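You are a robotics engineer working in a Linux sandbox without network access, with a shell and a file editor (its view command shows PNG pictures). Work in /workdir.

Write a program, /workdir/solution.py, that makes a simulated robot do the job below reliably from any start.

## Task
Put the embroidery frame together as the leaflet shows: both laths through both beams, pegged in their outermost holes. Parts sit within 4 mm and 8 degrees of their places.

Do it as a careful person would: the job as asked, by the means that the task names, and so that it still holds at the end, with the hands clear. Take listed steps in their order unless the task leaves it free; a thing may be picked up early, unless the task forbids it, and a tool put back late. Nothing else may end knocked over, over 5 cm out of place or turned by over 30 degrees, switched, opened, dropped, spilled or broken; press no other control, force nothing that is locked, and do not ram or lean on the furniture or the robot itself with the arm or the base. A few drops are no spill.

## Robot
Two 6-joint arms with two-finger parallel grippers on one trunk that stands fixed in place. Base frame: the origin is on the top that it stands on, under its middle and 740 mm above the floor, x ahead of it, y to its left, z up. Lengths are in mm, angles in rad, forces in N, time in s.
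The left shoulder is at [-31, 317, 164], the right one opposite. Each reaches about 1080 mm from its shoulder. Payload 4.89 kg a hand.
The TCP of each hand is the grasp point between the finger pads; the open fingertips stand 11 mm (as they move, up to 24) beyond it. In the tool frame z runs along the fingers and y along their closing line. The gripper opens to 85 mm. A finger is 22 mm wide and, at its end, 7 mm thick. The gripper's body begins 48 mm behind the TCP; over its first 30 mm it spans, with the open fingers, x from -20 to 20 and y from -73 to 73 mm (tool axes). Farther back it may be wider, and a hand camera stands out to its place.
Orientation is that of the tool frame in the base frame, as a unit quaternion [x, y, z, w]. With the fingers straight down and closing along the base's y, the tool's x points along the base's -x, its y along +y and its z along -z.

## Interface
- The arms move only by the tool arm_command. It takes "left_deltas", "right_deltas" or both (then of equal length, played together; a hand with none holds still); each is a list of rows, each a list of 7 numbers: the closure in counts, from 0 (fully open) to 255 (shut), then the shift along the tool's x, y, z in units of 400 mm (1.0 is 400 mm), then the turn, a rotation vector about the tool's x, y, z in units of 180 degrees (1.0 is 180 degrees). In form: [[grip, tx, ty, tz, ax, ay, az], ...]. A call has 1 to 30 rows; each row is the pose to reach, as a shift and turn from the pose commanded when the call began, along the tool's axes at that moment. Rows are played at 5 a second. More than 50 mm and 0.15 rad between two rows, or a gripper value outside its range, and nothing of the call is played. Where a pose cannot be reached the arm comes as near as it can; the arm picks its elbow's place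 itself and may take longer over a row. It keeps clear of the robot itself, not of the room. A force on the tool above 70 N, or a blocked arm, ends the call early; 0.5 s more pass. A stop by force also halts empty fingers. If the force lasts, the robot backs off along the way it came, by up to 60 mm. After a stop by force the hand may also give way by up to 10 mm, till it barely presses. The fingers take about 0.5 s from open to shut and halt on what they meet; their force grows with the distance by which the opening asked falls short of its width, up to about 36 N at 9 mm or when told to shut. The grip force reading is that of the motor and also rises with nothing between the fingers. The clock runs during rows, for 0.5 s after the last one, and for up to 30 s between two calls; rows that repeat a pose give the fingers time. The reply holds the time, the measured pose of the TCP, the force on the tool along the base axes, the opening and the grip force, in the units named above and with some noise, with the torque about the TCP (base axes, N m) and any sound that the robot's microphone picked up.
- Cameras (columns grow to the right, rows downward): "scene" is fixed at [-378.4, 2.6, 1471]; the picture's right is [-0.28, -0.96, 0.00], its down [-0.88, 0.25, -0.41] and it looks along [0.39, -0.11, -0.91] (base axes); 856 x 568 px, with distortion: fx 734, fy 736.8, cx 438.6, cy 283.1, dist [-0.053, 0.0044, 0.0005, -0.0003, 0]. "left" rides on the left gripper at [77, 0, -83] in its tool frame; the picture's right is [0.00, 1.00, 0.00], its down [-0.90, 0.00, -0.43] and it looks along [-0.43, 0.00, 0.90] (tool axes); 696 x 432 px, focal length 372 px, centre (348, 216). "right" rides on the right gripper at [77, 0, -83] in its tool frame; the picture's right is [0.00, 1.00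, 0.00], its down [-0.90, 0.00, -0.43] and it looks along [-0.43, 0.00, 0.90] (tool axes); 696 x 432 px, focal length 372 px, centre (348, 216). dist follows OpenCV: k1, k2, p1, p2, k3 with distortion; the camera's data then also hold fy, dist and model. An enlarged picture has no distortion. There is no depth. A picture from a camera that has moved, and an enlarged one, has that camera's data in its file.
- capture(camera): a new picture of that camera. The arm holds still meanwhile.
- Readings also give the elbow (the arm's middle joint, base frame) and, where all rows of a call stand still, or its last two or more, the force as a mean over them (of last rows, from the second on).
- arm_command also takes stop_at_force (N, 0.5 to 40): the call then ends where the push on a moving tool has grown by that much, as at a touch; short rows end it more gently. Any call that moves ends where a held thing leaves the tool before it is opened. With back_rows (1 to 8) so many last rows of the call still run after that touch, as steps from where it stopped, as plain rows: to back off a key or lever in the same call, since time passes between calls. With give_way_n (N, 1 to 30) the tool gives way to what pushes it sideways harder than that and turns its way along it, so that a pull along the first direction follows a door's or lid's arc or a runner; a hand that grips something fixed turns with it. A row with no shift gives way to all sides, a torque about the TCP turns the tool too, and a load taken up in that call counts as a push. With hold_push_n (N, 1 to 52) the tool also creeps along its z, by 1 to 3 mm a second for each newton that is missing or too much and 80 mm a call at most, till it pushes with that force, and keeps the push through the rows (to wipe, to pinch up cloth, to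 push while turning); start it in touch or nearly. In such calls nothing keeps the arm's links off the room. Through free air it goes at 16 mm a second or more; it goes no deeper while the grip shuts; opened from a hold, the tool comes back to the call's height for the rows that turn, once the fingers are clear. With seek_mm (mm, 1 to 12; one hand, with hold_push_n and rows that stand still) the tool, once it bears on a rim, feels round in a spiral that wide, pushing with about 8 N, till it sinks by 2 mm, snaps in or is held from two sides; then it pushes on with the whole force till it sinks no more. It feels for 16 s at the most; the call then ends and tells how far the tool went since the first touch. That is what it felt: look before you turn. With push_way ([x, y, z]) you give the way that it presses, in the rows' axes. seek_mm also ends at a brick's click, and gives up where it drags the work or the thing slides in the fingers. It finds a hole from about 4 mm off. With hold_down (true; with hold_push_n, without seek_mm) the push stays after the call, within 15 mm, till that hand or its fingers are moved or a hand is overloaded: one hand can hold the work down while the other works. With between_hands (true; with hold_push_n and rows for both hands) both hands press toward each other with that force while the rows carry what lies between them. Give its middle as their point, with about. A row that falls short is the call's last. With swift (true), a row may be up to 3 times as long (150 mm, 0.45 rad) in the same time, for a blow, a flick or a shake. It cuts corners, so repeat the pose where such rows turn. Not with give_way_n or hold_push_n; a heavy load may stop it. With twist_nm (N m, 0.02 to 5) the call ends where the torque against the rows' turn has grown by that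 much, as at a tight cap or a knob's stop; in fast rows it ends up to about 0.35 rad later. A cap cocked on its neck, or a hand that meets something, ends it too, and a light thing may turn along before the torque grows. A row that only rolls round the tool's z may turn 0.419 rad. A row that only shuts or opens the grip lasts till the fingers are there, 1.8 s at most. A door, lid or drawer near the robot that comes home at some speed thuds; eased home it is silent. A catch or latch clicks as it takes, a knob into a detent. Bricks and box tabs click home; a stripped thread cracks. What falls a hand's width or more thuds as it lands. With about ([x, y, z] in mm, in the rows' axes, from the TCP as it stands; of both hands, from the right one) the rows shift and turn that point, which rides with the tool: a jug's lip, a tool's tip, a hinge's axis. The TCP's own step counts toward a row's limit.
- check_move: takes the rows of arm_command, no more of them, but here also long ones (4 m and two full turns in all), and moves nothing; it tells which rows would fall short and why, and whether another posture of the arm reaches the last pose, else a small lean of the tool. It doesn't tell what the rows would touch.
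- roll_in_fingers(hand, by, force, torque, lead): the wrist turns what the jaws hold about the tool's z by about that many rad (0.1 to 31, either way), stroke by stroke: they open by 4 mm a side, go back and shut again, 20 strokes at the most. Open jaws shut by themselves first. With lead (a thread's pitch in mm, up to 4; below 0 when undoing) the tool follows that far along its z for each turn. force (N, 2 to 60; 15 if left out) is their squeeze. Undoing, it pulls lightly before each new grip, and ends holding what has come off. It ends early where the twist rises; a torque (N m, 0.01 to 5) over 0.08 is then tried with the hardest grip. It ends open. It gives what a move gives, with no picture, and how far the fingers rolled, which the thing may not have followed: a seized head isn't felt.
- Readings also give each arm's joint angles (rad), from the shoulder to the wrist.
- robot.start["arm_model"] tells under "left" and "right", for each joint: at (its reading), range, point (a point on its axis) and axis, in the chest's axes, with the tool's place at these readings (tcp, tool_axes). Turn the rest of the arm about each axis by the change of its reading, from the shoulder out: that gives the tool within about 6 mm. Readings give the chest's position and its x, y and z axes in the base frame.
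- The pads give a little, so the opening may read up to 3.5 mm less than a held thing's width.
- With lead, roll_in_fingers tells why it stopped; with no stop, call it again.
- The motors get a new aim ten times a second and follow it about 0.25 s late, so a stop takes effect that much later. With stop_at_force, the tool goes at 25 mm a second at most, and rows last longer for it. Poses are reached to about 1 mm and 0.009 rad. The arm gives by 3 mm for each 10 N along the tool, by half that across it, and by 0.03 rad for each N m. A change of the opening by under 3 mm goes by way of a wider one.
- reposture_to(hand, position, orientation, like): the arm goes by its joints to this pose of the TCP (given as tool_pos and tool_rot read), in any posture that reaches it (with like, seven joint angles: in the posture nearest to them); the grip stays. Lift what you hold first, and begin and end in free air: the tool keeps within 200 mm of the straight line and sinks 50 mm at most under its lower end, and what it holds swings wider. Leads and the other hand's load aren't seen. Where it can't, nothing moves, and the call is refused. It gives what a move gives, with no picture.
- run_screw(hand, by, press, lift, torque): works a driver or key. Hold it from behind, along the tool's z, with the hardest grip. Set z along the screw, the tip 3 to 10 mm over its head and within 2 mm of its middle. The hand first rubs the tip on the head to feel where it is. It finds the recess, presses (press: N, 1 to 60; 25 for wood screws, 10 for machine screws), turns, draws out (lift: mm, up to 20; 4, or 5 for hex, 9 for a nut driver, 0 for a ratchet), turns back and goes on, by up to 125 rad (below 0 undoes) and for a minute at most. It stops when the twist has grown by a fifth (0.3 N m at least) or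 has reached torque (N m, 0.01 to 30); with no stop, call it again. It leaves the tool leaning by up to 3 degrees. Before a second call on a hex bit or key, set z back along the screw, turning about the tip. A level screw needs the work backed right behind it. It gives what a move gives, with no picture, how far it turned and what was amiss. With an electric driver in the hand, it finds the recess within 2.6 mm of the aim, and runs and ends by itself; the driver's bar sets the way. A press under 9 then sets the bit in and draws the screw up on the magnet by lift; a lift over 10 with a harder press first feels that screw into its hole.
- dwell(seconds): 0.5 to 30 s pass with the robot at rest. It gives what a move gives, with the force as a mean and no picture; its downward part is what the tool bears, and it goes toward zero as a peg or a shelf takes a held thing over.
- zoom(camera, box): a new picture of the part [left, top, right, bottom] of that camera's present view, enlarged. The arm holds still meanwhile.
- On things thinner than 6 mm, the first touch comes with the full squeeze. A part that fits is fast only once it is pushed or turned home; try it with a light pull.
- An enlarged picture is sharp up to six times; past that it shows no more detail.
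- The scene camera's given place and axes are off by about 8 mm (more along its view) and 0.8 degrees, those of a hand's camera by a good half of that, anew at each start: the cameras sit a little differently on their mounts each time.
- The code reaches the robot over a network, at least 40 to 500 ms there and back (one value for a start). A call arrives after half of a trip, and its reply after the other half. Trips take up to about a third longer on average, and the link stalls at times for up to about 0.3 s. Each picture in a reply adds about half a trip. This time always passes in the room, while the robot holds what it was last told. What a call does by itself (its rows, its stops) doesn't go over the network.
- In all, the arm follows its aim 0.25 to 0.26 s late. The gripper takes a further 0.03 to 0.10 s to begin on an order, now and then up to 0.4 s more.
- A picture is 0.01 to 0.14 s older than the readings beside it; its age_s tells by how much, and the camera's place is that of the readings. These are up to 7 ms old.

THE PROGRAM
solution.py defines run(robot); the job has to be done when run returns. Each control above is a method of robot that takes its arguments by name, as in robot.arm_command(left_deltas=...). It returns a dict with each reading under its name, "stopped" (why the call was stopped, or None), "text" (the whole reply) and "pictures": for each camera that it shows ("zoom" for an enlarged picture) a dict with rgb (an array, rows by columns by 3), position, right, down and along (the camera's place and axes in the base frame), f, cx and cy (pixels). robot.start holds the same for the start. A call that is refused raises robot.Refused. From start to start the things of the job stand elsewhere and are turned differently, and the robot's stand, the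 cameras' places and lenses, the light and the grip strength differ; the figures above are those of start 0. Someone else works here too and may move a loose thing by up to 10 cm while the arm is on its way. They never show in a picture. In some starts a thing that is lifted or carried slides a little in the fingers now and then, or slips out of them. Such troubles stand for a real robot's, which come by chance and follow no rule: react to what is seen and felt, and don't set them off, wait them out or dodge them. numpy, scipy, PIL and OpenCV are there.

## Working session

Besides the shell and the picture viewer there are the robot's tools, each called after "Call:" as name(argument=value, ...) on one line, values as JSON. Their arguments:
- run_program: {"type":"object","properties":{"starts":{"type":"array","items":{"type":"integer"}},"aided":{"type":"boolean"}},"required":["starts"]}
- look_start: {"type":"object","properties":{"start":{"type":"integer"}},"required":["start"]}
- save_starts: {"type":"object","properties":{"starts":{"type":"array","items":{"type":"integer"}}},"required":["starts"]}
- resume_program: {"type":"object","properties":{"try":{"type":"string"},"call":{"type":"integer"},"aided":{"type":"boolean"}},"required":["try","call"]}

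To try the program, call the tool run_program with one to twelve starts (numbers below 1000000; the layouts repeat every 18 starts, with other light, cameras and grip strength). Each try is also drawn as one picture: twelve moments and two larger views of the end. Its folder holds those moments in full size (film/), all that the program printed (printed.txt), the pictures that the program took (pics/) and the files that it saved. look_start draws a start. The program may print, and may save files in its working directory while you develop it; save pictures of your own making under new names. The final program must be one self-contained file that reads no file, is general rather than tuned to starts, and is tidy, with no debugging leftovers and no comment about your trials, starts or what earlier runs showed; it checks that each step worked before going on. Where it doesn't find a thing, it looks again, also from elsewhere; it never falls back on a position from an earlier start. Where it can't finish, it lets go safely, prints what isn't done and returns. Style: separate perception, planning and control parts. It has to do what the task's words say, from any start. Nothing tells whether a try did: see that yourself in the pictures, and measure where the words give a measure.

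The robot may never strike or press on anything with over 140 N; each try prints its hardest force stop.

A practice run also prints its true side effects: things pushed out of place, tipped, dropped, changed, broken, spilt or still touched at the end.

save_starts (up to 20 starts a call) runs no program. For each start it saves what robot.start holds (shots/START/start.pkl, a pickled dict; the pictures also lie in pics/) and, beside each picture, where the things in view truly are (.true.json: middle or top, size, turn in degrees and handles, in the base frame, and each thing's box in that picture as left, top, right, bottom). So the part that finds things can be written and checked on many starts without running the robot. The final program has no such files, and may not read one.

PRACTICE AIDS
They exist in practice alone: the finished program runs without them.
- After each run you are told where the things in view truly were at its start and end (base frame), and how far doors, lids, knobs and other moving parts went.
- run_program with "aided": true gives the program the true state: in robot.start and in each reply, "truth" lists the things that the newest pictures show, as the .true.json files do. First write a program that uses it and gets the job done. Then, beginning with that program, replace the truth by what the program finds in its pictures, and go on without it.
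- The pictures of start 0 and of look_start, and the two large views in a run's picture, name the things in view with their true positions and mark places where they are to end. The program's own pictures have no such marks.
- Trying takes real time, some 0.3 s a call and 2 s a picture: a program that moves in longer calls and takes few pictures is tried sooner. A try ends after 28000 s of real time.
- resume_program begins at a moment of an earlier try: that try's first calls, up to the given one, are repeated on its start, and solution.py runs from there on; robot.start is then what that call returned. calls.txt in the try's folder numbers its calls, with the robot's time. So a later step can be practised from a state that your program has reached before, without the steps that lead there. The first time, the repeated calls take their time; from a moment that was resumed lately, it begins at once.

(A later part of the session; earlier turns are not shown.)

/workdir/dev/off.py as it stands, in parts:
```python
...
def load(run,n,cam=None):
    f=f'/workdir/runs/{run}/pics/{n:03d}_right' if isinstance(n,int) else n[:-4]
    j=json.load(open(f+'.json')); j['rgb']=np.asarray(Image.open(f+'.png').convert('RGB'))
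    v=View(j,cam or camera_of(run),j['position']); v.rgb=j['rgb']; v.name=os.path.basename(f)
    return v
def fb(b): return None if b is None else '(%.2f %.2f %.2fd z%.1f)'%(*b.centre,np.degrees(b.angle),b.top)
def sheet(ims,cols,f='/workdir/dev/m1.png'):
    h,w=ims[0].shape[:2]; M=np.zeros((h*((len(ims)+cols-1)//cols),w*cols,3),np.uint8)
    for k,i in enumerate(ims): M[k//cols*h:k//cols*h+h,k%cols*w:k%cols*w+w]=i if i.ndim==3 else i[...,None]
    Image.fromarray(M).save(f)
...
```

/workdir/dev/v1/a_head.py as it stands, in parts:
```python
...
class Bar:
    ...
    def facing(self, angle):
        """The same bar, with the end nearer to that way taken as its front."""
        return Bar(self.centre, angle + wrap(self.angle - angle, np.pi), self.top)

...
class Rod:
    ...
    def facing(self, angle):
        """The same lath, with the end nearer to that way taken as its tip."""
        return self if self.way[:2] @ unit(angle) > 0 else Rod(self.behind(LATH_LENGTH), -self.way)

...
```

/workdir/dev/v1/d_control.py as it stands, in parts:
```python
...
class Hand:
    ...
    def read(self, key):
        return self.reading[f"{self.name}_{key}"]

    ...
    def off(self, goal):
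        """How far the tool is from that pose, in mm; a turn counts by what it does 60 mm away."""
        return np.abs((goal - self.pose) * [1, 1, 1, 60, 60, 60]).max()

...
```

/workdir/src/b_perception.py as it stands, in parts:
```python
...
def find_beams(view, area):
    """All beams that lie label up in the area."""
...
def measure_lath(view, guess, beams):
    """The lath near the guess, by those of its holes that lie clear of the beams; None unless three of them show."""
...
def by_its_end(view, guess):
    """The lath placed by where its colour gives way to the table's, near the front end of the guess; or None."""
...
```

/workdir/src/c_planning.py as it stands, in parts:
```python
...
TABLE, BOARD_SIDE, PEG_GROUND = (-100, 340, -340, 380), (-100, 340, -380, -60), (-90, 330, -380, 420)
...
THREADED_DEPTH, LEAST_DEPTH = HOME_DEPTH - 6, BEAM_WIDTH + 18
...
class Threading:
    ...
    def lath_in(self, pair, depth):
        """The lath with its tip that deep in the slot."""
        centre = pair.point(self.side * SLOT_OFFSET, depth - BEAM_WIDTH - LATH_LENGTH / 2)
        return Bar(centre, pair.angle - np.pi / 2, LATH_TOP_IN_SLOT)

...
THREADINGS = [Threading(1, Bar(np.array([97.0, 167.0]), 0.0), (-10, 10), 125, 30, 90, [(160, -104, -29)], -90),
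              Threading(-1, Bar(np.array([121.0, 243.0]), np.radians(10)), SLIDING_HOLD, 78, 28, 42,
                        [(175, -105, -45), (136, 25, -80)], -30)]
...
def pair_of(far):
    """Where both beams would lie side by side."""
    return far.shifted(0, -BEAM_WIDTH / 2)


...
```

```bash
cd /workdir && cat src/c_planning.py src/d_control.py
```

```text
# ------------------------------------------------------------------ planning

# A pose of the tool is x, y, z, yaw, lean, roll. With no turn the fingers point down and close
# along y, and the camera is on the -x side; a lean tips the wrist away from the camera's side.
YAW, LEAN = 3, 4
FINGERS_DOWN = Rotation.from_euler("y", np.pi)
FINGER_GAPS = (0.0, 8.6, 18.5, 28.6, 38.5, 52.4, 65.1, 85.0)
FINGER_COUNTS = (255, 230, 200, 170, 140, 100, 60, 0)
FINGER_LENGTHS = (23.8, 24.3, 24.2, 23.6, 22.6, 20.7, 17.6, 11.2)
FINGER_WIDTH = 22.0
WRIST_PLACE = np.array([0.0, 0.0, -250.0])
CAMERA_PLACE, CAMERA_AXIS = np.array([77.0, 0.0, -83.0]), np.array([-0.43, 0.0, 0.90])


def grip_for(gap):
    return round(np.interp(gap, FINGER_GAPS, FINGER_COUNTS))


def within_wrist(yaw):
    """The same way, at the turn of the right wrist that lies within its range."""
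    return wrap(yaw - 1.1) + 1.1


def pose_at(x, y, z, yaw, lean=0.0):
    """A pose from a place in mm and turns in degrees."""
    return np.array([x, y, z, np.radians(yaw), np.radians(lean), 0.0])


def turn_of(pose):
    return Rotation.from_euler("z", pose[YAW]) * FINGERS_DOWN * Rotation.from_euler("YX", pose[LEAN:])


def pose_from(position, quaternion, near_yaw):
    yaw, lean, roll = (Rotation.from_quat(quaternion) * FINGERS_DOWN.inv()).as_euler("ZYX")
    return np.array([*position, near_yaw + wrap(yaw - near_yaw), lean, -roll])


def raised(pose, by):
    return pose + [0, 0, by, 0, 0, 0]


def moved(pose, by):
    return pose + np.pad(by, (0, 6 - len(by)))


def view_pose(xy, z, distance, yaw, lean):
    """The pose from which the hand's camera looks at that point; yaw and lean in degrees."""
    pose = pose_at(*xy, z, yaw, lean)
    return moved(pose, -turn_of(pose).apply(CAMERA_PLACE + distance * CAMERA_AXIS))


def grasp_pose(xy, tip_z, yaw, lean, gap):
    """The pose that puts the ends of the fingers, at that gap, over xy with their lowest corner at tip_z."""
    pose = np.array([*xy, tip_z + abs(np.sin(lean)) * FINGER_WIDTH / 2, yaw, lean, 0.0])
    return moved(pose, -turn_of(pose).apply([0, 0, np.interp(gap, FINGER_GAPS, FINGER_LENGTHS)]))


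def pressing_pose(xy, z, yaw, lean):
    """The pose that puts the lowest edge of the shut fingers on that point."""
    return grasp_pose(xy - FINGER_WIDTH / 2 * np.cos(lean) * unit(yaw), z, yaw, lean, 0)


# The work is done on the free table between the robot's mast, the feet of its arms and the leaflet.
TABLE, BOARD_SIDE, PEG_GROUND = (-100, 340, -340, 380), (-100, 340, -380, -60), (-90, 330, -380, 420)
MAST_BERTH, RIGHT_FOOT, FOOT_BERTH = 140.0, np.array([60.0, -420.0]), 255.0
PAIRING_PLACE = Bar(np.array([100.0, 157.0]), 0.0)
SPREADING_PLACE = Bar(np.array([137.0, 250.0]), 0.0)
FAR_BEAM_PLACE = Bar(np.array([137.0, 290.0]), 0.0)
OPEN_PLACE, LAYING_HEADING, UPRIGHTING_LEAN = np.array([165.0, -30.0]), np.radians(-75), 55
RIGHT_WAY_IN = [pose_at(400, -420, 350, 45), pose_at(280, -150, 350, 90)]
RIGHT_ASIDE = pose_at(180, -120, 160, 0, 25)
LEFT_WAY_FROM_START, LEFT_READY = [pose_at(220, 80, 350, -90)], pose_at(85, 160, 200, 0)
LEFT_WAY_OUT = [pose_at(100, 150, 350, -90), pose_at(-60, 140, 350, -90), pose_at(-300, 250, 350, -90)]
SURVEY = [pose_at(190, -120, 260, 180, 5), pose_at(150, -100, 180, 90, 35), pose_at(120, -130, 90, 90, 15),
          pose_at(140, -170, 130, 0, 25), pose_at(150, -90, 200, 0, 25), pose_at(180, 100, 330, 0, 15),
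          pose_at(150, 200, 200, 0, 25)]
BEAM_VIEWS = [pose_at(210, 200, 230, 0, 25), pose_at(150, 200, 200, 0, 25), pose_at(200, 120, 300, 0, 25),
              pose_at(150, 120, 220, -45, 30), pose_at(200, 220, 200, 45, 30), pose_at(140, 200, 260, 0, 35)]
LATH_VIEWS = [pose_at(160, -190, 150, 0, 25), pose_at(190, -150, 220, 0, 30), pose_at(150, -100, 180, 90, 35)]
PEG_VIEWS = [pose_at(120, -235, 130, 90, 32), pose_at(150, -200, 170, 90, 35), pose_at(70, -200, 150, 90, 35),
             pose_at(190, -215, 160, 45, 30), pose_at(130, -170, 230, 90, 25)]
OVERVIEWS = [view_pose(xy, 0, 310, yaw, 25) for xy, yaw in (
    ((160, -110), 0), ((160, 30), 0), ((150, 190), 0), ((200, 0), -90), ((190, 220), -90), ((190, -170), 90),
    ((90, 150), -45), ((90, -150), 45), ((100, 280), 0))]
FRAME_VIEWS = [view_pose(xy, 0, away, yaw, 25) for xy, away, yaw in (
    ((185, 180), 300, 0), ((137, 160), 300, -90), ((170, 170), 340, -20), ((190, 200), 270, 0), ((150, 130), 340, -70))]
LATH_OVERVIEWS = OVERVIEWS + [view_pose(xy, 0, 200, -90, 25) for xy in ((195, 60), (60, 130))]
# A lath's depth counts from where it enters the beams while they lie side by side, and stays tied to the far beam.
HOME_DEPTH = 1.5 * BEAM_WIDTH + LATH_LENGTH / 2 - OUTER_HOLE
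THREADED_DEPTH, LEAST_DEPTH = HOME_DEPTH - 6, BEAM_WIDTH + 18
LATH_CARRY_TOP, PEG_CARRY_HEIGHT, PEG_LEAN = 63.0, 95.0, np.radians(30)
SLIDING_HOLD = 60, 26


@dataclass
class Threading:
    """How one lath goes in, while the left hand holds the two beams side by side at the place.

    hold is where along the beams the left hand holds and how it leans, reach how far from its tip the right
    hand takes the lath, stroke how deep the first push goes. The lath comes by the (x, y, angle) of way_round.
    """
    side: int
    place: Bar
    hold: tuple
    reach: float
    lean: float
    stroke: float
    way_round: list
    peg_yaw: float

    def lath_in(self, pair, depth):
        """The lath with its tip that deep in the slot."""
        centre = pair.point(self.side * SLOT_OFFSET, depth - BEAM_WIDTH - LATH_LENGTH / 2)
        return Bar(centre, pair.angle - np.pi / 2, LATH_TOP_IN_SLOT)

    def depth_of(self, pair, lath):
        """How deep that lath is in the slot, or None if it is not in it."""
        tip = lath.facing(pair.angle + np.pi / 2).tip
        along, across = pair.local(tip)
        inside = abs(along - self.side * SLOT_OFFSET) < 6 and abs(tip[2] - SLOT_Z) < 7 and across > 2 - BEAM_WIDTH
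        return across + BEAM_WIDTH if inside else None

    def carry_places(self):
        return [Bar(np.array([x, y], float), np.radians(angle), LATH_CARRY_TOP) for x, y, angle in self.way_round]


# Beside the mast the hand has room for short strokes only.
THREADINGS = [Threading(1, Bar(np.array([97.0, 167.0]), 0.0), (-10, 10), 125, 30, 90, [(160, -104, -29)], -90),
              Threading(-1, Bar(np.array([121.0, 243.0]), np.radians(10)), SLIDING_HOLD, 78, 28, 42,
                        [(175, -105, -45), (136, 25, -80)], -30)]


def path_through(poses, step):
    """Rows along straight legs between the poses, at most step mm and a matching turn apart."""
    rows = []
    for start, end in zip(poses, poses[1:]):
        change = end - start
        turn = np.linalg.norm(change[YAW:]) / min(0.13, 0.004 * step)
        count = max(1, int(np.ceil(max(np.linalg.norm(change[:3]) / step, turn))))
        rows += [start + change * k / count for k in range(1, count + 1)]
    return rows


def nearest_on_path(poses, pose):
    """The pose on the path that is nearest to this one, or this one if it is well off the path."""
    fine = np.concatenate([np.linspace(start, end, 60) for start, end in zip(poses, poses[1:])])
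    apart = np.linalg.norm((fine - pose) * [1, 1, 1, 20, 20, 20], axis=1)
    return fine[np.argmin(apart)] if apart.min() < 6 else pose


def wrist_of(pose):
    return pose[:3] + turn_of(pose).apply(WRIST_PLACE)


def lift_over_leaflet(pose):
    """By how much a pose must be raised to keep the wrist and the forearm off the leaflet."""
    ahead, _, height = wrist_of(pose) - [285, 0, 300]
    return max(0.0, 1.3 * ahead - height) if ahead > 0 else 0.0


def step_from_foot(pose):
    """By how much a pose must be moved to keep the wrist off the foot of the right arm."""
    away = wrist_of(pose)[:2] - RIGHT_FOOT
    return away * max(0.0, FOOT_BERTH / np.linalg.norm(away) - 1)


def is_cramped(pose):
    return lift_over_leaflet(pose) > 0 or np.linalg.norm(step_from_foot(pose)) > 10


def route(start, goal, height):
    """Poses that lead up to that height, round the front of the mast and the arm's foot, and down to the goal."""
    line = np.linspace(*(raised(pose, max(0.0, height - pose[2])) for pose in (start, goal)), 30)
    line = raised(line, max(map(lift_over_leaflet, line)))
    first, last, nearest = line[0], line[-1], line[np.argmin(np.linalg.norm(line[:, :2], axis=1))]
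    berth = min(MAST_BERTH, np.linalg.norm(first[:2]) - 3, np.linalg.norm(last[:2]) - 3)
    detour = [np.array([MAST_BERTH + 25, 0, *nearest[2:]])] if np.linalg.norm(nearest[:2]) < berth else []
    way = path_through([first, *detour, last], 45)
    if any(step_from_foot(pose).any() for pose in way):
        detour = [moved(pose, step_from_foot(pose)) for pose in way]
    return [first, *detour, last, goal]


def peg_route(start, goal):
    """Poses that carry a peg low between the block and the frame, and turn it where there is room."""
    first, last = (raised(pose, max(0.0, PEG_CARRY_HEIGHT - pose[2])) for pose in (start, goal))
    turning = [np.array([MAST_BERTH + 25, np.clip(pose[1], -130, 10), *pose[2:]]) for pose in (first, last)]
    return [first, *turning, last, goal]


def views_round(place):
    """Poses that show a small thing closely, from different sides."""
    turns = ((-90, 0), (0, 0), (90, 0), (90, 45), (45, 25), (-90, 45), (150, 45), (210, 45), (0, 45))
    return [view_pose(place, 10, 200, yaw, lean) for yaw, lean in turns]


def carried(pose, bar, goal):
    """The pose that takes a bar, held in this pose, to the goal."""
    return moved(pose, [*goal.point(*bar.local(pose)) - pose[:2], goal.top - bar.top, goal.angle - bar.angle])


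def middle_of(first, second):
    return Bar((first.centre + second.centre) / 2, (first.angle + second.angle) / 2, first.top)


def beams_of(pair):
    return [pair.shifted(0, side * BEAM_WIDTH / 2) for side in (-1, 1)]


def peg_holes(beams):
    """The holes of the near and the far beam in the order in which they are pegged."""
    return [beam.point(threading.side * SLOT_OFFSET) for beam in beams[::-1] for threading in THREADINGS]


def heads_of(pegs, floor):
    return [at_height(peg, floor + PEG_HEAD / 2) for peg in pegs]


def rack_places(block):
    return [block.bar.shifted(0, across).lifted_to(LATH_TOP_ON_BOARD) for across in LATH_PLACES]


def is_square(near, far, within):
    """Whether the near beam's slots lie that near to the outermost holes of laths that are home in the far beam."""
    slots, goal = np.array([-SLOT_OFFSET, SLOT_OFFSET]), far.shifted(0, -2 * OUTER_HOLE)
    offsets = goal.local(near.point(slots)) - goal.local(goal.point(slots))
    return (np.abs(offsets) < [max(1.8, within), within]).all()


def lies_on(lath, place):
    """Whether a lath lies level on that place of the board."""
    ends = lath.behind(np.array([0, LATH_LENGTH]))
    along, across = place.local(ends).T
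    level = np.abs(ends[:, 2] + LATH_THICKNESS / 2 - place.top).max() < 5.5
    return level and abs(along.mean()) < 25 and np.abs(across).max() < 12


def free_place(places, taken, lath):
    """The place on the board for a stray lath: not the one under it, where another may lie hidden."""
    free = [place for number, place in enumerate(places) if number not in taken]
    return max(free, key=lambda place: abs(place.local(lath.behind(LATH_LENGTH / 2))[1]))


def lies_at(bar, goal, within):
    """Whether both ends of the bar are that near to the ends of the goal."""
    ends = np.array([-BEAM_LENGTH, BEAM_LENGTH]) / 2
    return np.linalg.norm(bar.point(ends) - goal.point(ends), axis=1).max() < within


def pair_of(far):
    """Where both beams would lie side by side."""
    return far.shifted(0, -BEAM_WIDTH / 2)


def depth_in(pair, tip):
    return pair.local(tip)[1] + BEAM_WIDTH


def station_of(beam, lath):
    """How far from its middle a lath passes through the middle of a beam."""
    return beam.local(lath.centre)[1] / -(lath.along @ beam.across)


def resting_lath(lath, beams):
    """How a loose lath lies in its slots: with its tip up while its middle is outside them."""
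    near, far = (station_of(beam, lath) + LATH_LENGTH / 2 for beam in beams)
    inside = near + BEAM_WIDTH / 2
    rise = 1.1 / np.clip(inside - 10, 30, near - far + BEAM_WIDTH) if inside < LATH_LENGTH / 2 else 0.0
    return Rod.of(lath.lifted_to(SLOT_Z + LATH_THICKNESS / 2 - 0.4 + rise * inside)).changed([0, 0, 0, 0, 100 * rise])


@dataclass
class Grasp:
    """How a thing sits in the hand: its tip in the tool's frame, and the lean at which it is level or upright."""
    tip: np.ndarray
    lean: float

    @classmethod
    def of(cls, pose, tip, tilt=0.0):
        return cls(turn_of(pose).inv().apply(tip - pose[:3]), pose[LEAN] - tilt)

    def tip_at(self, pose):
        return pose[:3] + turn_of(pose).apply(self.tip)

    def lath_at(self, pose):
        return Rod(self.tip_at(pose), turn_of(pose).apply([np.cos(self.lean), 0, np.sin(self.lean)]))

    def pose_for(self, tip, yaw):
        pose = np.array([0, 0, 0, yaw, self.lean, 0.0])
        return moved(pose, tip - self.tip_at(pose))

    def pose_for_lath(self, lath):
        return self.pose_for(Rod.of(lath).tip, lath.angle)


def beam_grips(beam, other):
    """Poses that take a beam where the other leaves room for the fingers, the nearest to its middle first."""
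    for station in sorted(np.arange(-115.0, 116, 15), key=lambda s: abs(s + 9)):
        fingers = np.array([beam.point(station + s, t) for s in (-13, 13) for t in (-34, -20, 20, 34)])
        if not (np.abs(other.local(fingers)) < [BEAM_LENGTH / 2 + 1, BEAM_WIDTH / 2 + 1]).all(1).any():
            for lean in (0, 25):
                yield grasp_pose(beam.point(station), 8, beam.angle, np.radians(lean), BEAM_WIDTH)


def lath_grip(lath, reach, lean):
    """The pose that takes a lath that far from its tip, but not one under it; the lean is in degrees."""
    spot = lath.behind(reach)
    tip_z = max(1.2, spot[2] - (3 if spot[2] > LATH_TOP_ON_BOARD else 10))
    return grasp_pose(spot[:2], tip_z, within_wrist(lath.heading + np.pi), np.radians(lean), LATH_WIDTH)


def lath_strokes(lath, beams, stroke, lean):
    """Ways that take a lath between the beams or before them and move it on by the stroke; the lean is in degrees."""
    near, far = (station_of(beam, lath) for beam in beams)
    stations = [near + BEAM_WIDTH / 2 + room + max(stroke, 0) for room in (28, 42, 56)]
    if near - far > BEAM_WIDTH + 56 + abs(stroke):
        stations = [(near + far + stroke) / 2 - 3]
    for turn, lean in ((0, lean), (0, lean / 2), (np.pi, 0), (0, 0)):
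        for station in stations:
            grip = grasp_pose(lath.point(station), 4, lath.angle + turn, np.radians(lean), LATH_WIDTH)
            yield [raised(grip, 28), grip, moved(grip, -(stroke + 4) * lath.along)]


def lath_grip_leeway(lath, grip):
    """How far short of that pose the fingers may stop and still reach the middle of the lath's edges."""
    end = grip[:3] + turn_of(grip).apply([-FINGER_WIDTH / 2, 0, np.interp(LATH_WIDTH, FINGER_GAPS, FINGER_LENGTHS)])
    return lath.behind((lath.tip - end) @ lath.way)[2] - 0.5 - end[2]


def ways_to_rack(lath, threading, place, misses):
    """Ways that take a fallen lath and bring it to its place on the board; after a miss, others come first."""
    for reach in np.roll([125, 95, 155, 70, 180, 50], -misses):
        for rod in (lath.facing(2.4), lath.facing(2.4 - np.pi)):
            for lean in (0, 20, 30):
                grip, middle = lath_grip(rod, reach, lean), rod.behind(LATH_LENGTH / 2)
                places = [Bar(middle[:2], grip[YAW], LATH_CARRY_TOP)]
                ahead = [bar for bar in threading.carry_places()[::-1] if bar.centre[1] < middle[1]]
                for bar in ahead + [place.lifted_to(LATH_CARRY_TOP), place]:
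                    places.append(bar.facing(places[-1].angle))
                grasp = Grasp.of(grip, rod.tip, rod.rise)
                yield [grip, *map(grasp.pose_for_lath, places)]


def peg_grip(peg, yaw, lean, offset=0.0):
    """The pose that takes a peg by its head, or that far toward the wrist from it; the lean is in degrees."""
    head, lean = peg.behind(TIP_TO_HEAD), np.radians(lean)
    xy = head[:2] + (offset - np.sin(lean) * FINGER_WIDTH / 2) * unit(yaw)
    return grasp_pose(xy, max(1.2, head[2] - 7), within_wrist(yaw), lean, 2 * PEG_RADIUS)


def peg_grasp(pose, peg):
    """How a peg sits in fingers that have shut on its head, with its tip down or away from the wrist."""
    grasp = Grasp.of(pose, peg.tip, np.arctan2(-peg.way[:2] @ unit(pose[YAW]), -peg.way[2]))
    return Grasp(grasp.tip * [1, 0, 1], grasp.lean)


def is_steep(peg):
    return abs(peg.rise) > 1.25


def laid_flat(peg):
    way = at_height(unit(peg.heading), 0)
    return Rod(at_height(peg.behind(TIP_TO_HEAD)[:2], PEG_RADIUS) + TIP_TO_HEAD * way, way)


def lies_ready(peg):
    """Whether a peg lies flat on the open place, turned so that the hand can set it upright."""
    head = peg.behind(TIP_TO_HEAD)
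    return (np.linalg.norm(head[:2] - OPEN_PLACE) < 55 and head[2] < 11 and abs(peg.rise) < 0.2
            and abs(wrap(peg.heading + np.pi / 2)) < 0.6)


def fallen_peg_grips(peg, misses):
    """Poses that take a fallen peg, the best first. After a miss the fingers come down elsewhere."""
    if lies_ready(peg) and not misses:
        yield peg_grip(laid_flat(peg), peg.heading + np.pi, UPRIGHTING_LEAN)
    for turn, offset in np.roll([(0, 0), (0, 7), (0, 20), (0, -7), (np.pi / 2, 5), (np.pi / 2, -5)], -misses, 0):
        heading = turn + (LAYING_HEADING if is_steep(peg) else peg.heading)
        if is_steep(peg):
            held, aside = peg, np.clip(offset, -7, 7)
        else:
            along, aside = (12, offset) if turn else (offset, 0)
            held = Rod(peg.tip + along * peg.way, peg.way)
        for lean in (30, 0) if is_steep(peg) and peg.rise < 0 else (0, 30):
            for yaw in sorted([heading, heading + np.pi], key=lambda yaw: abs(wrap(yaw + 0.1))):
                yield peg_grip(held, yaw, lean, aside * np.cos(yaw - heading))


def opening_for(peg, grip):
    """How wide the fingers are opened to take a fallen peg: across its head, or by both its ends."""
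    return 25 if is_steep(peg) or abs(np.sin(grip[YAW] - peg.heading)) < 0.5 else 54


def laying_pose(grip, peg):
    """The pose over the open place that lays the peg, held in that pose, about level with its tip to the right."""
    turn = np.pi * (grip[LEAN] > 0) if is_steep(peg) else grip[YAW] - peg.heading
    lean = np.clip(grip[LEAN] + peg.rise * np.cos(turn), -0.4, 0.75)
    return np.array([*OPEN_PLACE, 75, within_wrist(turn + LAYING_HEADING), lean, 0])


# ------------------------------------------------------------------- control

class Trouble(Exception):
    """A step did not work."""


class Hand:
    """Moves one arm and its gripper, keeps track of what was commanded, and takes its pictures."""

    ROWS_A_CALL = 30

    def __init__(self, robot, name):
        self.robot, self.name = robot, name
        self.reading = robot.start
        self.camera = None
        self.grip = 0
        self.aim = np.zeros(6)
        self.aim = self.pose

    def read(self, key):
        return self.reading[f"{self.name}_{key}"]

    @property
    def pose(self):
        return pose_from(self.read("tool_pos"), self.read("tool_rot"), self.aim[YAW])

    @property
    def force(self):
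        return np.array(self.read("contact_force"))

    @property
    def gap(self):
        return self.read("finger_gap")

    def rows(self, poses):
        back = turn_of(self.aim).inv()
        rows = [[self.grip, *map(float, back.apply(pose[:3] - self.aim[:3]) / 400),
                 *map(float, (back * turn_of(pose)).as_rotvec() / np.pi)] for pose in poses]
        return {f"{self.name}_deltas": rows}

    def play(self, poses, slack=8.0, **options):
        """Plays the poses as rows; gives False if the arm was stopped or fell short by more than the slack."""
        for first in range(0, len(poses), self.ROWS_A_CALL):
            path = np.array([self.aim, *poses[first:first + self.ROWS_A_CALL]])
            self.reading = self.robot.arm_command(**self.rows(path[1:]), **options)
            self.aim = path[-1]
            if self.reading["stopped"] or self.off(self.aim) > slack:
                self.aim = (path.min(0) + path.max(0)) / 2
                log('STOP', self.name, fp(self.pose), 'for', fp(path[-1]), str(self.reading['stopped'])[16:75], self.force)
                self.aim = nearest_on_path(path, self.pose)
                return False
        return True

    def can_reach(self, *poses):
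        if any(map(is_cramped, poses)):
            return False
        return "every row is in reach" in self.robot.check_move(**self.rows(poses))["text"]

    def first_in_reach(self, ways):
        """The first of these lists of poses that the arm can follow."""
        for way in islice(ways, 40):
            if self.can_reach(*way):
                return way
        raise Trouble(f"the {self.name} hand has no way to take the part")

    def off(self, goal):
        """How far the tool is from that pose, in mm; a turn counts by what it does 60 mm away."""
        return np.abs((goal - self.pose) * [1, 1, 1, 60, 60, 60]).max()

    def travel(self, *goals, step=45.0):
        """Goes through free air, by way of these poses."""
        arrived = self.play(path_through([self.aim, *goals], step) + [goals[-1]], slack=20)
        if arrived and self.off(self.aim) > 6:
            log('OFF', self.name, fp(self.pose - self.aim))
            self.aim = self.pose
            arrived = self.shift(goals[-1] - self.aim)
        if not arrived:
            raise Trouble(self.reading["stopped"] or f"the {self.name} arm does not reach {np.round(goals[-1][:3])}")
        self.aim += (self.pose - self.aim) * [0.2, 0.2, 0.2, 0.05, 0.05, 0.05]

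    def go(self, goal, height=100.0, step=45.0):
        """Goes there over the top of the parts."""
        self.travel(*route(self.aim, goal, height), step=step)

    def shift(self, change, step=10.0, limit=None):
        """Moves by that much from where it is aimed; gives False if the push grew by more than the limit."""
        goal = moved(self.aim, change)
        options = {} if limit is None else {"stop_at_force": float(limit)}
        return self.play(path_through([self.aim, goal], step) + [goal], **options)

    def settle(self, goal, within=0.5, tries=3):
        """Corrects the aim until the measured pose is at the goal."""
        for _ in range(tries):
            if self.off(goal) < within or not self.shift(goal - self.pose):
                break
        return self.off(goal)

    def approach(self, goal, gap, within=0.8, short=2.0, height=100.0):
        """Comes down to the pose with the fingers at that gap, feeling its way; it may end that much short."""
        self.set_gap(gap)
        self.go(raised(goal, 28), height)
        self.settle(raised(goal, 28), 1.0, 2)
        if not self.shift([0, 0, goal[2] - self.pose[2]], limit=5):
            if self.pose[2] > goal[2] + short:
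                raise Trouble(f"the {self.name} hand met something on its way down")
            goal = raised(goal, max(0.0, self.pose[2] - goal[2] + 0.7))
        if self.settle(goal, within, 2) > 3:
            raise Trouble(f"the {self.name} hand did not come down to its place")

    def touch(self, goal, force):
        """Comes down with shut fingers on what should lie under them at that pose; gives how much higher it is met."""
        self.set_gap(0)
        self.go(raised(goal, 28), 90)
        self.settle(raised(goal, 28), 0.8, 2)
        self.shift([0, 0, -34], step=2, limit=force)
        return self.pose[2] - goal[2]

    def drag(self, change, force):
        """Moves by that much while it presses down with that force."""
        self.play([self.aim] * 6 + path_through([self.aim, moved(self.aim, change)], 3), hold_push_n=force)
        self.aim[:3] = self.pose[:3]

    def set_gap(self, gap):
        """Opens or shuts the fingers; 0 grips as hard as they can."""
        if grip_for(gap) != self.grip:
            self.grip = grip_for(gap)
            self.play([self.aim] * 3)

    def take(self, width):
        """Grips hard, and checks that a thing of that width is between the fingers."""
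        self.set_gap(0)
        self.check_hold(width)

    def check_hold(self, width):
        if not -3.5 < self.gap - width < 2.5:
            raise Trouble(f"the {self.name} fingers are {self.gap:.0f} mm apart, not {width:.0f} mm")

    def rise(self, by):
        """Goes straight up, or at a slant where the robot itself is in the way."""
        top = self.pose[2] + by
        for aside in ((0, 0), (0, -15), (15, 0), (0, 15), (-15, 0)):
            if self.shift([*aside, top - self.pose[2]], step=20):
                return

    def leave(self, gap, rise=45.0):
        """Lets go and draws the fingers up."""
        self.set_gap(gap)
        self.rise(rise)

    def set_down(self):
        """Lowers whatever it holds until that rests, lets go and rises clear of it."""
        if self.grip == FINGER_COUNTS[0] and self.gap > 4:
            self.shift([0, 0, min(0.0, 15 - self.pose[2])], step=4, limit=3)
            self.set_gap(self.gap + 12)
        self.rise(max(0.0, 100 - self.pose[2]))

    def look(self):
        picture = self.robot.capture(camera=self.name)["pictures"][self.name]
        self.camera = self.camera or Camera(picture, self.pose[:3])
        return View(picture, self.camera, self.pose[:3])
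```

```bash
cd /workdir && cat mk.sh dev/dbg.py dev/r.py dev/s.sh dev/final.py dev/off.py; tail -30 solution.py
```

```text
#!/bin/sh
# development build; ./mk.sh RUN CALL FILE builds a resume script
cd /workdir; cat src/a_head.py src/b_perception.py src/c_planning.py src/d_control.py src/e_job.py dev/dbg.py > solution.py
if [ -n "$1" ]; then echo "STATE=$(grep "^($2," runs/$1/marks.txt | tail -1)" >> solution.py; cat $3 >> solution.py; fi
python -c "import solution"

import pickle,time
np.set_printoptions(precision=2,suppress=True,linewidth=220)
class Spy:
    def __init__(s,r): s._r=r; s.start=r.start; s.Refused=r.Refused; s.n=0; s.truth=None; s.t=0; s.pics=[]
    def __getattr__(s,k):
        f=getattr(s._r,k)
        def g(**kw):
            o=f(**kw); s.n+=1; s.t=o.get('t',s.t)
            if 'truth' in o: s.truth=o['truth']
            if 'thud' in o['text'] or 'sound' in o['text'] or 'heard' in o['text']: log('SOUND',[l for l in o['text'].split('\n') if 'thud' in l or 'sound' in l or 'heard' in l])
            return o
        return g
SPY=[None]
def spy(robot):
    SPY[0]=Spy(robot); return SPY[0]
def log(*a): print('#%d %.0fs'%(SPY[0].n,SPY[0].t),*a,file=open('log.txt','a'))
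def fb(b): return None if b is None else '(%.2f %.2f %.2fd z%.1f)'%(*b.centre,np.degrees(b.angle),b.top)
def fp(p): return '[%.2f %.2f %.2f | %.2f %.2f %.2f]'%(*p[:3],*np.degrees(p[3:]))
def tr(name):
    T=SPY[0].truth or []
    T=T['things'] if isinstance(T,dict) else T
    return ' '.join('<%.0f %.0f %.0f y%.0f t%.0f>'%(*t['centre'],t['yaw'],t['tilt']) for t in T if name in t['name'] and 'board' not in t['name'])
def plain(v):
    if isinstance(v,np.ndarray): return ('A',v.tolist())
    if isinstance(v,(Bar,Rod,Grasp,Camera,Hand)): return (type(v).__name__,{k:plain(x) for k,x in vars(v).items() if k not in('robot','reading')})
    if isinstance(v,(list,tuple)): return ('L',[plain(x) for x in v])
    if isinstance(v,dict): return ('D',[(plain(k),plain(x)) for k,x in v.items()])
    if isinstance(v,(np.floating,np.integer)): return v.item()
    return v if v is None or isinstance(v,(int,float,str,bool)) else None
def rich(v,robot):
    if not isinstance(v,tuple): return v
    k,x=v
    if k=='A': return np.array(x)
    if k=='L': return [rich(e,robot) for e in x]
    if k=='D': return {(tuple(rich(a,robot)) if isinstance(a,tuple) else a):rich(b,robot) for a,b in x}
    o=object.__new__(globals()[k]); vars(o).update({n:rich(e,robot) for n,e in x.items()})
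    if k=='Hand': o.robot,o.reading=robot,robot.start
    return o
def mark(name,job):
    log('MARK',name); open('marks.txt','a').write(repr((SPY[0].n,name,{k:plain(v) for k,v in vars(job).items() if k!='robot'}))+'\n')
def restore(robot,state):
    robot=spy(robot); robot.n=state[0]; job=Assembly(robot); vars(job).update({k:rich(v,robot) for k,v in state[2].items()}); return job
def chk(H,p):
    try: t=H.robot.check_move(**H.rows([p]))['text']
    except H.robot.Refused as e: t='REFUSED '+str(e)
    return t
def ok(H,p):
    t=chk(H,p); return 'Y' if 'every row is in reach' in t else 'b' if "robot's body" in t else 'o' if 'other arm' in t else '?'

BUDGET=[5]
def limit():
    BUDGET[0]-=1; return BUDGET[0]<0
class Spent(BaseException): pass
CALLS=[1000]
_ga=Spy.__getattr__
def _limited(s,k):
    CALLS[0]-=1
    if CALLS[0]<0: raise SystemError('dev call budget spent')
    return _ga(s,k)
Spy.__getattr__=_limited

def work(self,first=0,last=None):
    steps=list(enumerate(self.steps()))[first:last]
    while steps and (mark(steps[0][0],self) or self.attempt(*steps[0][1][1:])): steps.pop(0)
    if last is None: self.attempt(self.let_go)
    print("Not done: "+", ".join(s[1][0] for s in steps) if steps else "The frame is put together.")
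Assembly.work=work
def run(robot): Assembly(spy(robot)).work()
def run(robot): restore(robot,STATE).work(STATE[1])
#!/bin/sh
# short view of a run's log: RUN FROM COUNT
grep -v "^#[0-9]* [0-9]*s \(pegs\|beams\|depth\|TROUBLE\|sight\|track\|cal\|held\|grip \|stroke\)" $(ls /workdir/runs/$1/log.txt /workdir/runs/$1/printed.txt 2>/dev/null | head -1) | sed 's/ (right hand): the force on the tool changed by as much as//; s/array//g; s/<[0-9]* -2[67][0-9] 3[12] y[-0-9]* t0> *//g; s/  */ /g' | awk -v a=${2:-0} '{n=substr($1,2)+0; if($1!~/^#/) n=p; p=n; if(n>=a) print}' | head -${3:-60} | cut -c1-${4:-190}
"""builds the final file: sources without the development lines"""
import re,sys
t=''.join(open('/workdir/src/'+f).read() for f in ('a_head.py','b_perception.py','c_planning.py','d_control.py','e_job.py'))
L=[l for l in t.split('\n') if not l.strip().startswith('log(') and not l.endswith('# DEV')]
t='\n'.join(L); open('/workdir/solution.py','w').write(t)
for i,l in enumerate(L,1):
    if len(l)>120: print('long',i,len(l))
import ast,collections
tree=ast.parse(t); used=collections.Counter(re.findall(r'[A-Za-z_]\w*',t))
for n in ast.walk(tree):
    if isinstance(n,(ast.FunctionDef,ast.ClassDef)) and used[n.name]<2 and n.name not in('run',): print('unused',n.name)
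    if isinstance(n,ast.Name) and isinstance(n.ctx,ast.Store) and used[n.id]<2: print('unused',n.id)
print(len(L),'lines')
"""offline views from a run's saved pictures"""
import json,glob,numpy as np,cv2,os
from PIL import Image
exec(''.join(open('/workdir/src/'+f).read() for f in ('a_head.py','b_perception.py','c_planning.py')))
np.set_printoptions(precision=2,suppress=True,linewidth=200)
def log(*a): print("   ",*a)
def camera_of(run):
    for line in open(f'/workdir/runs/{run}/marks.txt').read().split('\n')[::-1]:
        if line:
            st=eval(line)[2]; c=st['right'][1]['camera']
            if c:
                cam=object.__new__(Camera); vars(cam).update({k:np.array(v[1]) for k,v in c[1].items()}); cam.from_tool=np.zeros(3); return cam
def load(run,n,cam=None):
    f=f'/workdir/runs/{run}/pics/{n:03d}_right' if isinstance(n,int) else n[:-4]
    j=json.load(open(f+'.json')); j['rgb']=np.asarray(Image.open(f+'.png').convert('RGB'))
    v=View(j,cam or camera_of(run),j['position']); v.rgb=j['rgb']; v.name=os.path.basename(f)
    return v
def fb(b): return None if b is None else '(%.2f %.2f %.2fd z%.1f)'%(*b.centre,np.degrees(b.angle),b.top)
def sheet(ims,cols,f='/workdir/dev/m1.png'):
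    h,w=ims[0].shape[:2]; M=np.zeros((h*((len(ims)+cols-1)//cols),w*cols,3),np.uint8)
    for k,i in enumerate(ims): M[k//cols*h:k//cols*h+h,k%cols*w:k%cols*w+w]=i if i.ndim==3 else i[...,None]
    Image.fromarray(M).save(f)
def crop(v,p,r=22,n=110,ch=None):
    c=v.project(np.array(p,float)); s=v.pixels_per_mm(np.array(p,float))*r
    g=np.stack(np.meshgrid(np.linspace(-s,s,n),np.linspace(-s,s,n)),-1)+c
    return cv2.remap(v.rgb if ch is None else np.clip(ch,0,255).astype(np.uint8),g[...,0].astype(np.float32),g[...,1].astype(np.float32),cv2.INTER_CUBIC)
def restore(robot,state):
    robot=spy(robot); robot.n=state[0]; job=Assembly(robot); vars(job).update({k:rich(v,robot) for k,v in state[2].items()}); return job
def chk(H,p):
    try: t=H.robot.check_move(**H.rows([p]))['text']
    except H.robot.Refused as e: t='REFUSED '+str(e)
    return t
def ok(H,p):
    t=chk(H,p); return 'Y' if 'every row is in reach' in t else 'b' if "robot's body" in t else 'o' if 'other arm' in t else '?'

BUDGET=[5]
def limit():
    BUDGET[0]-=1; return BUDGET[0]<0
class Spent(BaseException): pass
CALLS=[1000]
_ga=Spy.__getattr__
def _limited(s,k):
    CALLS[0]-=1
    if CALLS[0]<0: raise SystemError('dev call budget spent')
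    return _ga(s,k)
Spy.__getattr__=_limited

def work(self,first=0,last=None):
    steps=list(enumerate(self.steps()))[first:last]
    while steps and (mark(steps[0][0],self) or self.attempt(*steps[0][1][1:])): steps.pop(0)
    if last is None: self.attempt(self.let_go)
    print("Not done: "+", ".join(s[1][0] for s in steps) if steps else "The frame is put together.")
Assembly.work=work
def run(robot): Assembly(spy(robot)).work()
STATE=(132, 5, {'left': ('Hand', {'name': 'left', 'camera': None, 'grip': 0, 'aim': ('A', [-300.12, 249.96, 349.84, -1.5709377694162732, 0.0, 0.0])}), 'right': ('Hand', {'name': 'right', 'camera': ('Camera', {'from_tool': ('A', [-0.6057400000000057, -34.066899999999976, -108.19557000000002]), 'mount': ('A', [1.696629073942274, 2.703488537938469, -1.2134199050492425, -0.0013107825716990565, 0.009301210883053352, 0.0028108067402128315]), 'cast': ('A', [-0.029413700103759766, 0.0, -0.032576560974121094])}), 'grip': 0, 'aim': ('A', [179.94, -119.98, 159.88, 0.00013157864363249063, 0.43629562944007144, -0.00013157864363250085])}), 'left_parked': True, 'beams': ('L', [('Bar', {'centre': ('A', [137.0, 234.0]), 'angle': 0.0, 'top': 26.0}), ('Bar', {'centre': ('A', [137.0, 266.0]), 'angle': 0.0, 'top': 26.0})]), 'pair': ('Bar', {'centre': ('A', [137.0, 250.0]), 'angle': 0.0, 'top': 26.0}), 'misses': 0})
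def run(robot): restore(robot,STATE).work(STATE[1])
```

View /workdir/dev/leaf.png

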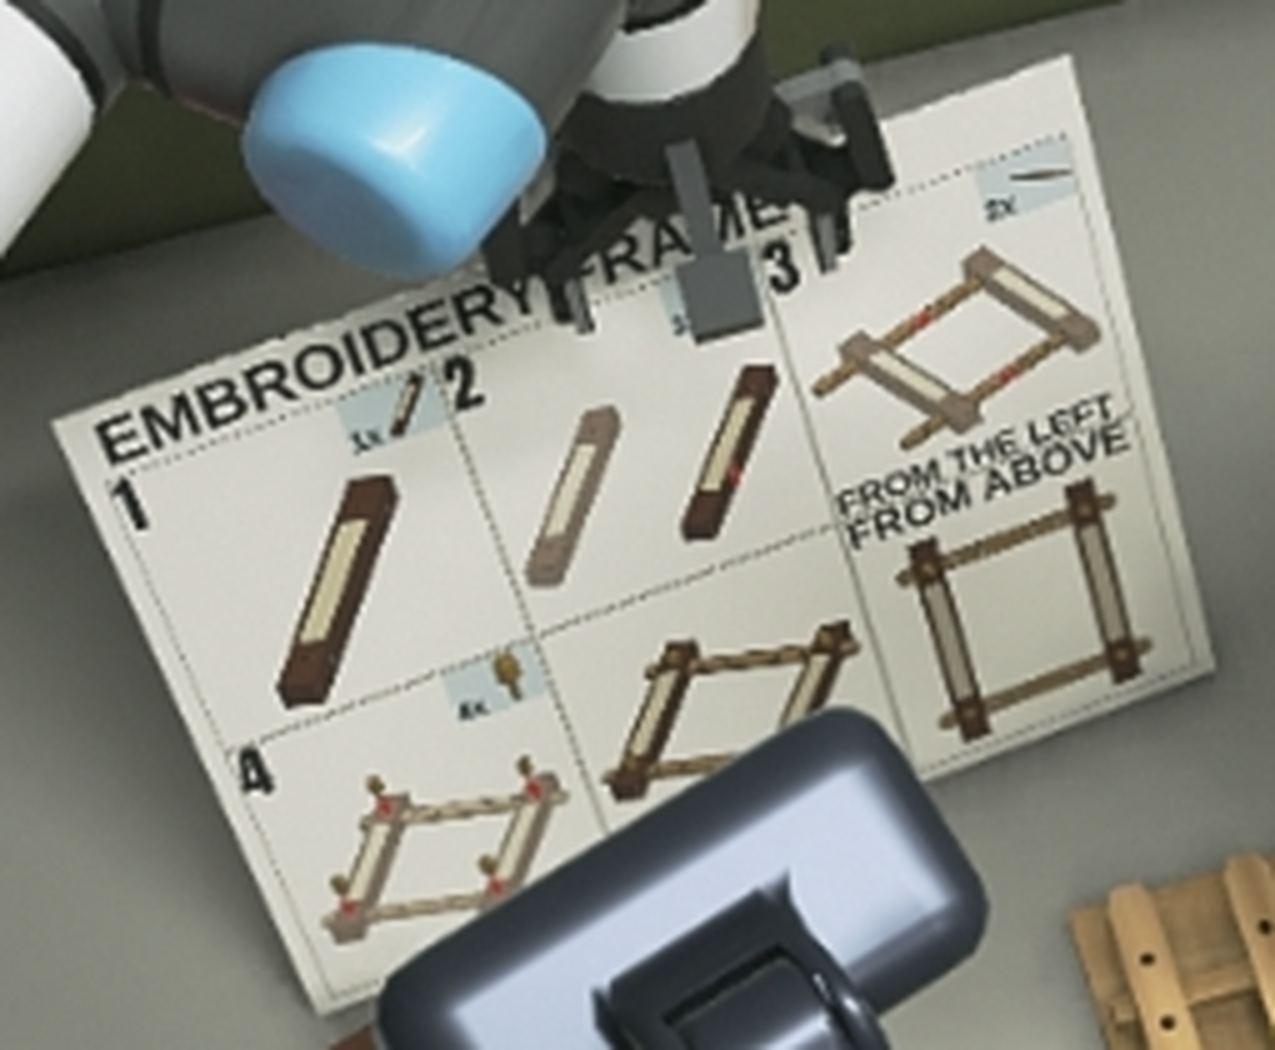

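Call:
resume_program(try="049_start10", call=132, aided=true)

```text
start 10: the program ran to its end; ended at 401 s after 102 calls; force stops 0; side effects: none; picture: runs/052_start10/film.png
truly, at the start (base frame, mm): frame beam middle [114.0, 134.0, 13.0], turned -86.0 degrees; frame beam middle [135.0, 301.0, 13.0], turned -88.0 degrees; frame lath middle [108.0, -160.0, 24.0], turned -90.0 degrees; frame lath middle [108.0, -212.0, 24.0], turned -90.0 degrees; brass peg middle [33.0, -270.0, 32.0], turned 90.0 degrees; brass peg middle [83.0, -270.0, 32.0], turned 90.0 degrees; brass peg middle [133.0, -270.0, 32.0], turned 90.0 degrees; brass peg middle [183.0, -270.0, 32.0], turned 90.0 degrees; frame leaflet middle [409.0, 105.0, 133.0], turned -89.0 degrees; yellow t-shirt middle [322.0, -444.0, 9.0], its own corners (two of the hem, then the upper outer ends) [[388.0, -323.0, 2.0], [381.0, -325.0, 16.0], [459.0, -425.0, 9.0], [468.0, -435.0, 10.0]], the middle of its top edge [226.0, -347.0, 23.0], 32% lying open
truly, at the end (base frame, mm): frame beam middle [137.0, 233.0, 13.0], turned -90.0 degrees; frame beam middle [138.0, 289.0, 13.0], turned -94.0 degrees; frame lath middle [41.0, 187.0, 12.0], turned 179.0 degrees; frame lath middle [231.0, 183.0, 12.0], turned 179.0 degrees; brass peg middle [33.0, -270.0, 32.0], turned 90.0 degrees; brass peg middle [83.0, -270.0, 32.0], turned 90.0 degrees; brass peg middle [133.0, -270.0, 32.0], turned 90.0 degrees; brass peg middle [183.0, -270.0, 32.0], turned 90.0 degrees; frame leaflet middle [409.0, 105.0, 133.0], turned -89.0 degrees; lath board middle [108.0, -215.0, 17.0], turned -90.0 degrees
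Trouble: cannot find the laths in both beams
Trouble: cannot find the laths in both beams
Trouble: cannot find the laths in both beams
Trouble: cannot find the laths in both beams
Trouble: cannot find the laths in both beams
Trouble: cannot find the laths in both beams
Not done: drawing the beams apart, peg 1, peg 2, peg 3, peg 4, the last check
```

```bash
cd /workdir && cat runs/052_start10/log.txt | cut -c1-260 | head -40; ls runs/052_start10/pics | head -60
```

```text
#132 0s MARK 5
#134 244s frame (136.96 233.34 0.21d z26.0) (136.84 265.44 0.10d z26.0) rel [  0.06 -32.1 ] [83.63 82.67] <137 233 13 y-90 t0> <137 265 13 y-90 t0> <42 175 12 y-180 t1> <233 176 12 y-179 t1>
#139 253s grip [232.53 177.64 30.38 | -89.43 30.00 0.00]
#142 256s stroke 76.64841476643434 [-0.2  0.8 -0.5]
#147 264s frame (136.87 233.40 0.15d z26.0) (136.49 265.50 0.24d z26.0) rel [  0.24 -32.09] [76.21 82.86] <137 233 13 y-90 t0> <137 265 13 y-90 t0> <42 175 12 y-180 t1> <233 169 12 y-180 t1>
#154 273s grip [41.92 149.84 30.45 | -89.43 28.00 0.00]
#157 276s stroke 76.66697728647881 [-0.1  1.3  0.1]
#162 284s frame (136.63 233.38 0.22d z26.0) (136.52 265.80 0.20d z26.0) rel [  0.   -32.42] [76.06 76.53] <137 233 13 y-90 t0> <137 266 13 y-90 t0> <42 169 12 y-180 t1> <233 169 12 y-180 t1>
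#165 292s STOP right [136.20 266.20 49.60 | 0.23 0.00 -0.00] for [136.66 265.74 43.70 | 0.20 0.00 -0.00] 6 (right hand): the force on the tool changed by as much as [ 0.  -0.3  0.8]
#166 296s dragged [-0.5 -7.2 15.7] [137.00 290.90 49.80 | 0.11 0.00 0.11]
#170 301s NOT FOUND the laths in both beams [215.80 180.40 185.90 | 0.07 24.82 0.22]
#172 305s NOT FOUND the laths in both beams [136.30 128.70 186.10 | -90.16 25.24 -0.05]
#174 308s NOT FOUND the laths in both beams [199.40 160.20 227.60 | -20.00 25.19 0.22]
#176 310s NOT FOUND the laths in both beams [221.40 200.10 158.30 | -0.18 25.18 0.27]
#178 314s NOT FOUND the laths in both beams [160.10 100.80 227.80 | -69.93 25.25 0.18]
#178 314s TROUBLE <137 233 13 y-90 t0> <138 289 13 y-94 t0> <41 187 12 y179 t1> <231 183 12 y179 t1> <33 -270 32 y90 t0> <83 -270 32 y90 t0> <133 -270 32 y90 t0> <183 -270 32 y90 t0>
#181 318s NOT FOUND the laths in both beams [216.70 180.00 188.70 | -0.15 24.71 0.15]
#183 322s NOT FOUND the laths in both beams [136.90 128.50 190.40 | -90.14 25.32 -0.14]
#185 325s NOT FOUND the laths in both beams [199.10 159.20 229.70 | -19.97 25.32 0.12]
#187 327s NOT FOUND the laths in both beams [221.30 200.20 160.10 | -0.15 25.07 0.15]
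#189 331s NOT FOUND the laths in both beams [161.10 100.10 229.60 | -70.06 25.23 0.05]
#189 331s TROUBLE <137 233 13 y-90 t0> <138 289 13 y-94 t0> <41 187 12 y179 t1> <231 183 12 y179 t1> <33 -270 32 y90 t0> <83 -270 32 y90 t0> <133 -270 32 y90 t0> <183 -270 32 y90 t0>
#192 335s NOT FOUND the laths in both beams [217.50 180.10 190.90 | -0.07 25.07 -0.22]
#194 339s NOT FOUND the laths in both beams [137.30 128.00 190.90 | -89.80 25.07 0.20]
#196 343s NOT FOUND the laths in both beams [198.90 158.60 231.10 | -19.93 25.00 -0.07]
#198 345s NOT FOUND the laths in both beams [222.10 199.70 161.50 | -0.22 25.07 -0.07]
#200 348s NOT FOUND the laths in both beams [160.70 100.60 231.00 | -69.95 24.77 -0.15]
#200 348s TROUBLE <137 233 13 y-90 t0> <138 289 13 y-94 t0> <41 187 12 y179 t1> <231 183 12 y179 t1> <33 -270 32 y90 t0> <83 -270 32 y90 t0> <133 -270 32 y90 t0> <183 -270 32 y90 t0>
#203 352s NOT FOUND the laths in both beams [217.00 179.80 190.10 | -0.25 25.07 0.05]
#205 357s NOT FOUND the laths in both beams [137.00 128.50 191.60 | -90.11 25.07 0.11]
#207 360s NOT FOUND the laths in both beams [199.80 158.90 231.70 | -19.88 24.89 -0.21]
#209 362s NOT FOUND the laths in both beams [222.40 199.50 161.40 | -0.12 24.96 0.03]
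#211 365s NOT FOUND the laths in both beams [160.50 100.30 230.90 | -69.87 25.13 -0.06]
#211 365s TROUBLE <137 233 13 y-90 t0> <138 289 13 y-94 t0> <41 187 12 y179 t1> <231 183 12 y179 t1> <33 -270 32 y90 t0> <83 -270 32 y90 t0> <133 -270 32 y90 t0> <183 -270 32 y90 t0>
#214 370s NOT FOUND the laths in both beams [216.80 180.50 191.40 | 0.10 24.96 0.10]
#216 374s NOT FOUND the laths in both beams [137.00 128.10 191.20 | -89.94 25.24 -0.26]
#218 377s NOT FOUND the laths in both beams [199.20 159.30 231.70 | -20.20 24.71 0.18]
#220 379s NOT FOUND the laths in both beams [222.50 199.70 161.30 | -0.18 24.96 0.27]
#222 383s NOT FOUND the laths in both beams [160.80 101.20 230.60 | -69.91 25.15 -0.31]
#222 383s TROUBLE <137 233 13 y-90 t0> <138 289 13 y-94 t0> <41 187 12 y179 t1> <231 183 12 y179 t1> <33 -270 32 y90 t0> <83 -270 32 y90 t0> <133 -270 32 y90 t0> <183 -270 32 y90 t0>
164_right.json
164_right.png
178_right.json
178_right.png
195_right.json
195_right.png
204_right.json
204_right.png
206_right.json
206_right.png
208_right.json
208_right.png
210_right.json
210_right.png
212_right.json
212_right.png
216_right.json
216_right.png
218_right.json
218_right.png
220_right.json
220_right.png
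222_right.json
222_right.png
224_right.json
224_right.png
228_right.json
228_right.png
230_right.json
230_right.png
232_right.json
232_right.png
234_right.json
234_right.png
236_right.json
236_right.png
239_right.json
239_right.png
242_right.json
242_right.png
244_right.json
244_right.png
246_right.json
246_right.png
248_right.json
248_right.png
251_right.json
251_right.png
253_right.json
253_right.png
256_right.json
256_right.png
258_right.json
258_right.png
260_right.json
260_right.png
263_right.json
263_right.png
265_right.json
265_right.png
```

```bash
cd /workdir && cat > dev/x.py <<'E'
exec(open('/workdir/dev/off.py').read())
vs=[load('052_start10',n) for n in (195,204,206,208)]
sheet([v.rgb for v in vs],2)
for v in vs:
    beams=sorted([b.facing(0) for b in find_beams(v,TABLE)],key=lambda b:b.centre[1]); print(v.name,*map(fb,beams))
    if len(beams)==2:
        for way in THREADINGS:
            g=way.lath_in(pair_of(beams[1]),THREADED_DEPTH-10); e=by_its_end(v,g); print('  ',fb(g),fb(e),e and fb(measure_lath(v,e,beams)))
E
python dev/x.py
```

```text
195_right (137.59 234.45 0.22d z26.0) (137.48 266.83 0.20d z26.0)
   (232.84 161.15 -89.80d z16.0) (232.82 168.15 -89.80d z16.0) (233.60 170.38 -89.76d z16.0)
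   (42.84 160.51 -89.80d z16.0) (42.80 172.51 -89.80d z16.0) (43.09 170.20 -89.19d z16.0)
204_right (137.79 234.58 0.13d z26.0) (138.44 290.68 -3.52d z26.0)
   (226.75 179.05 -93.52d z16.0) None None
   (37.11 190.72 -93.52d z16.0) None None
206_right (137.98 233.50 0.16d z26.0) (138.64 289.64 -3.52d z26.0)
   (226.96 178.01 -93.52d z16.0) None None
   (37.32 189.67 -93.52d z16.0) None None
208_right (137.81 234.60 0.15d z26.0) (138.43 290.75 -3.50d z26.0)
   (226.77 179.15 -93.50d z16.0) (227.26 187.13 -93.50d z16.0) (231.42 184.07 -91.13d z16.0)
   (37.13 190.76 -93.50d z16.0) None None
```

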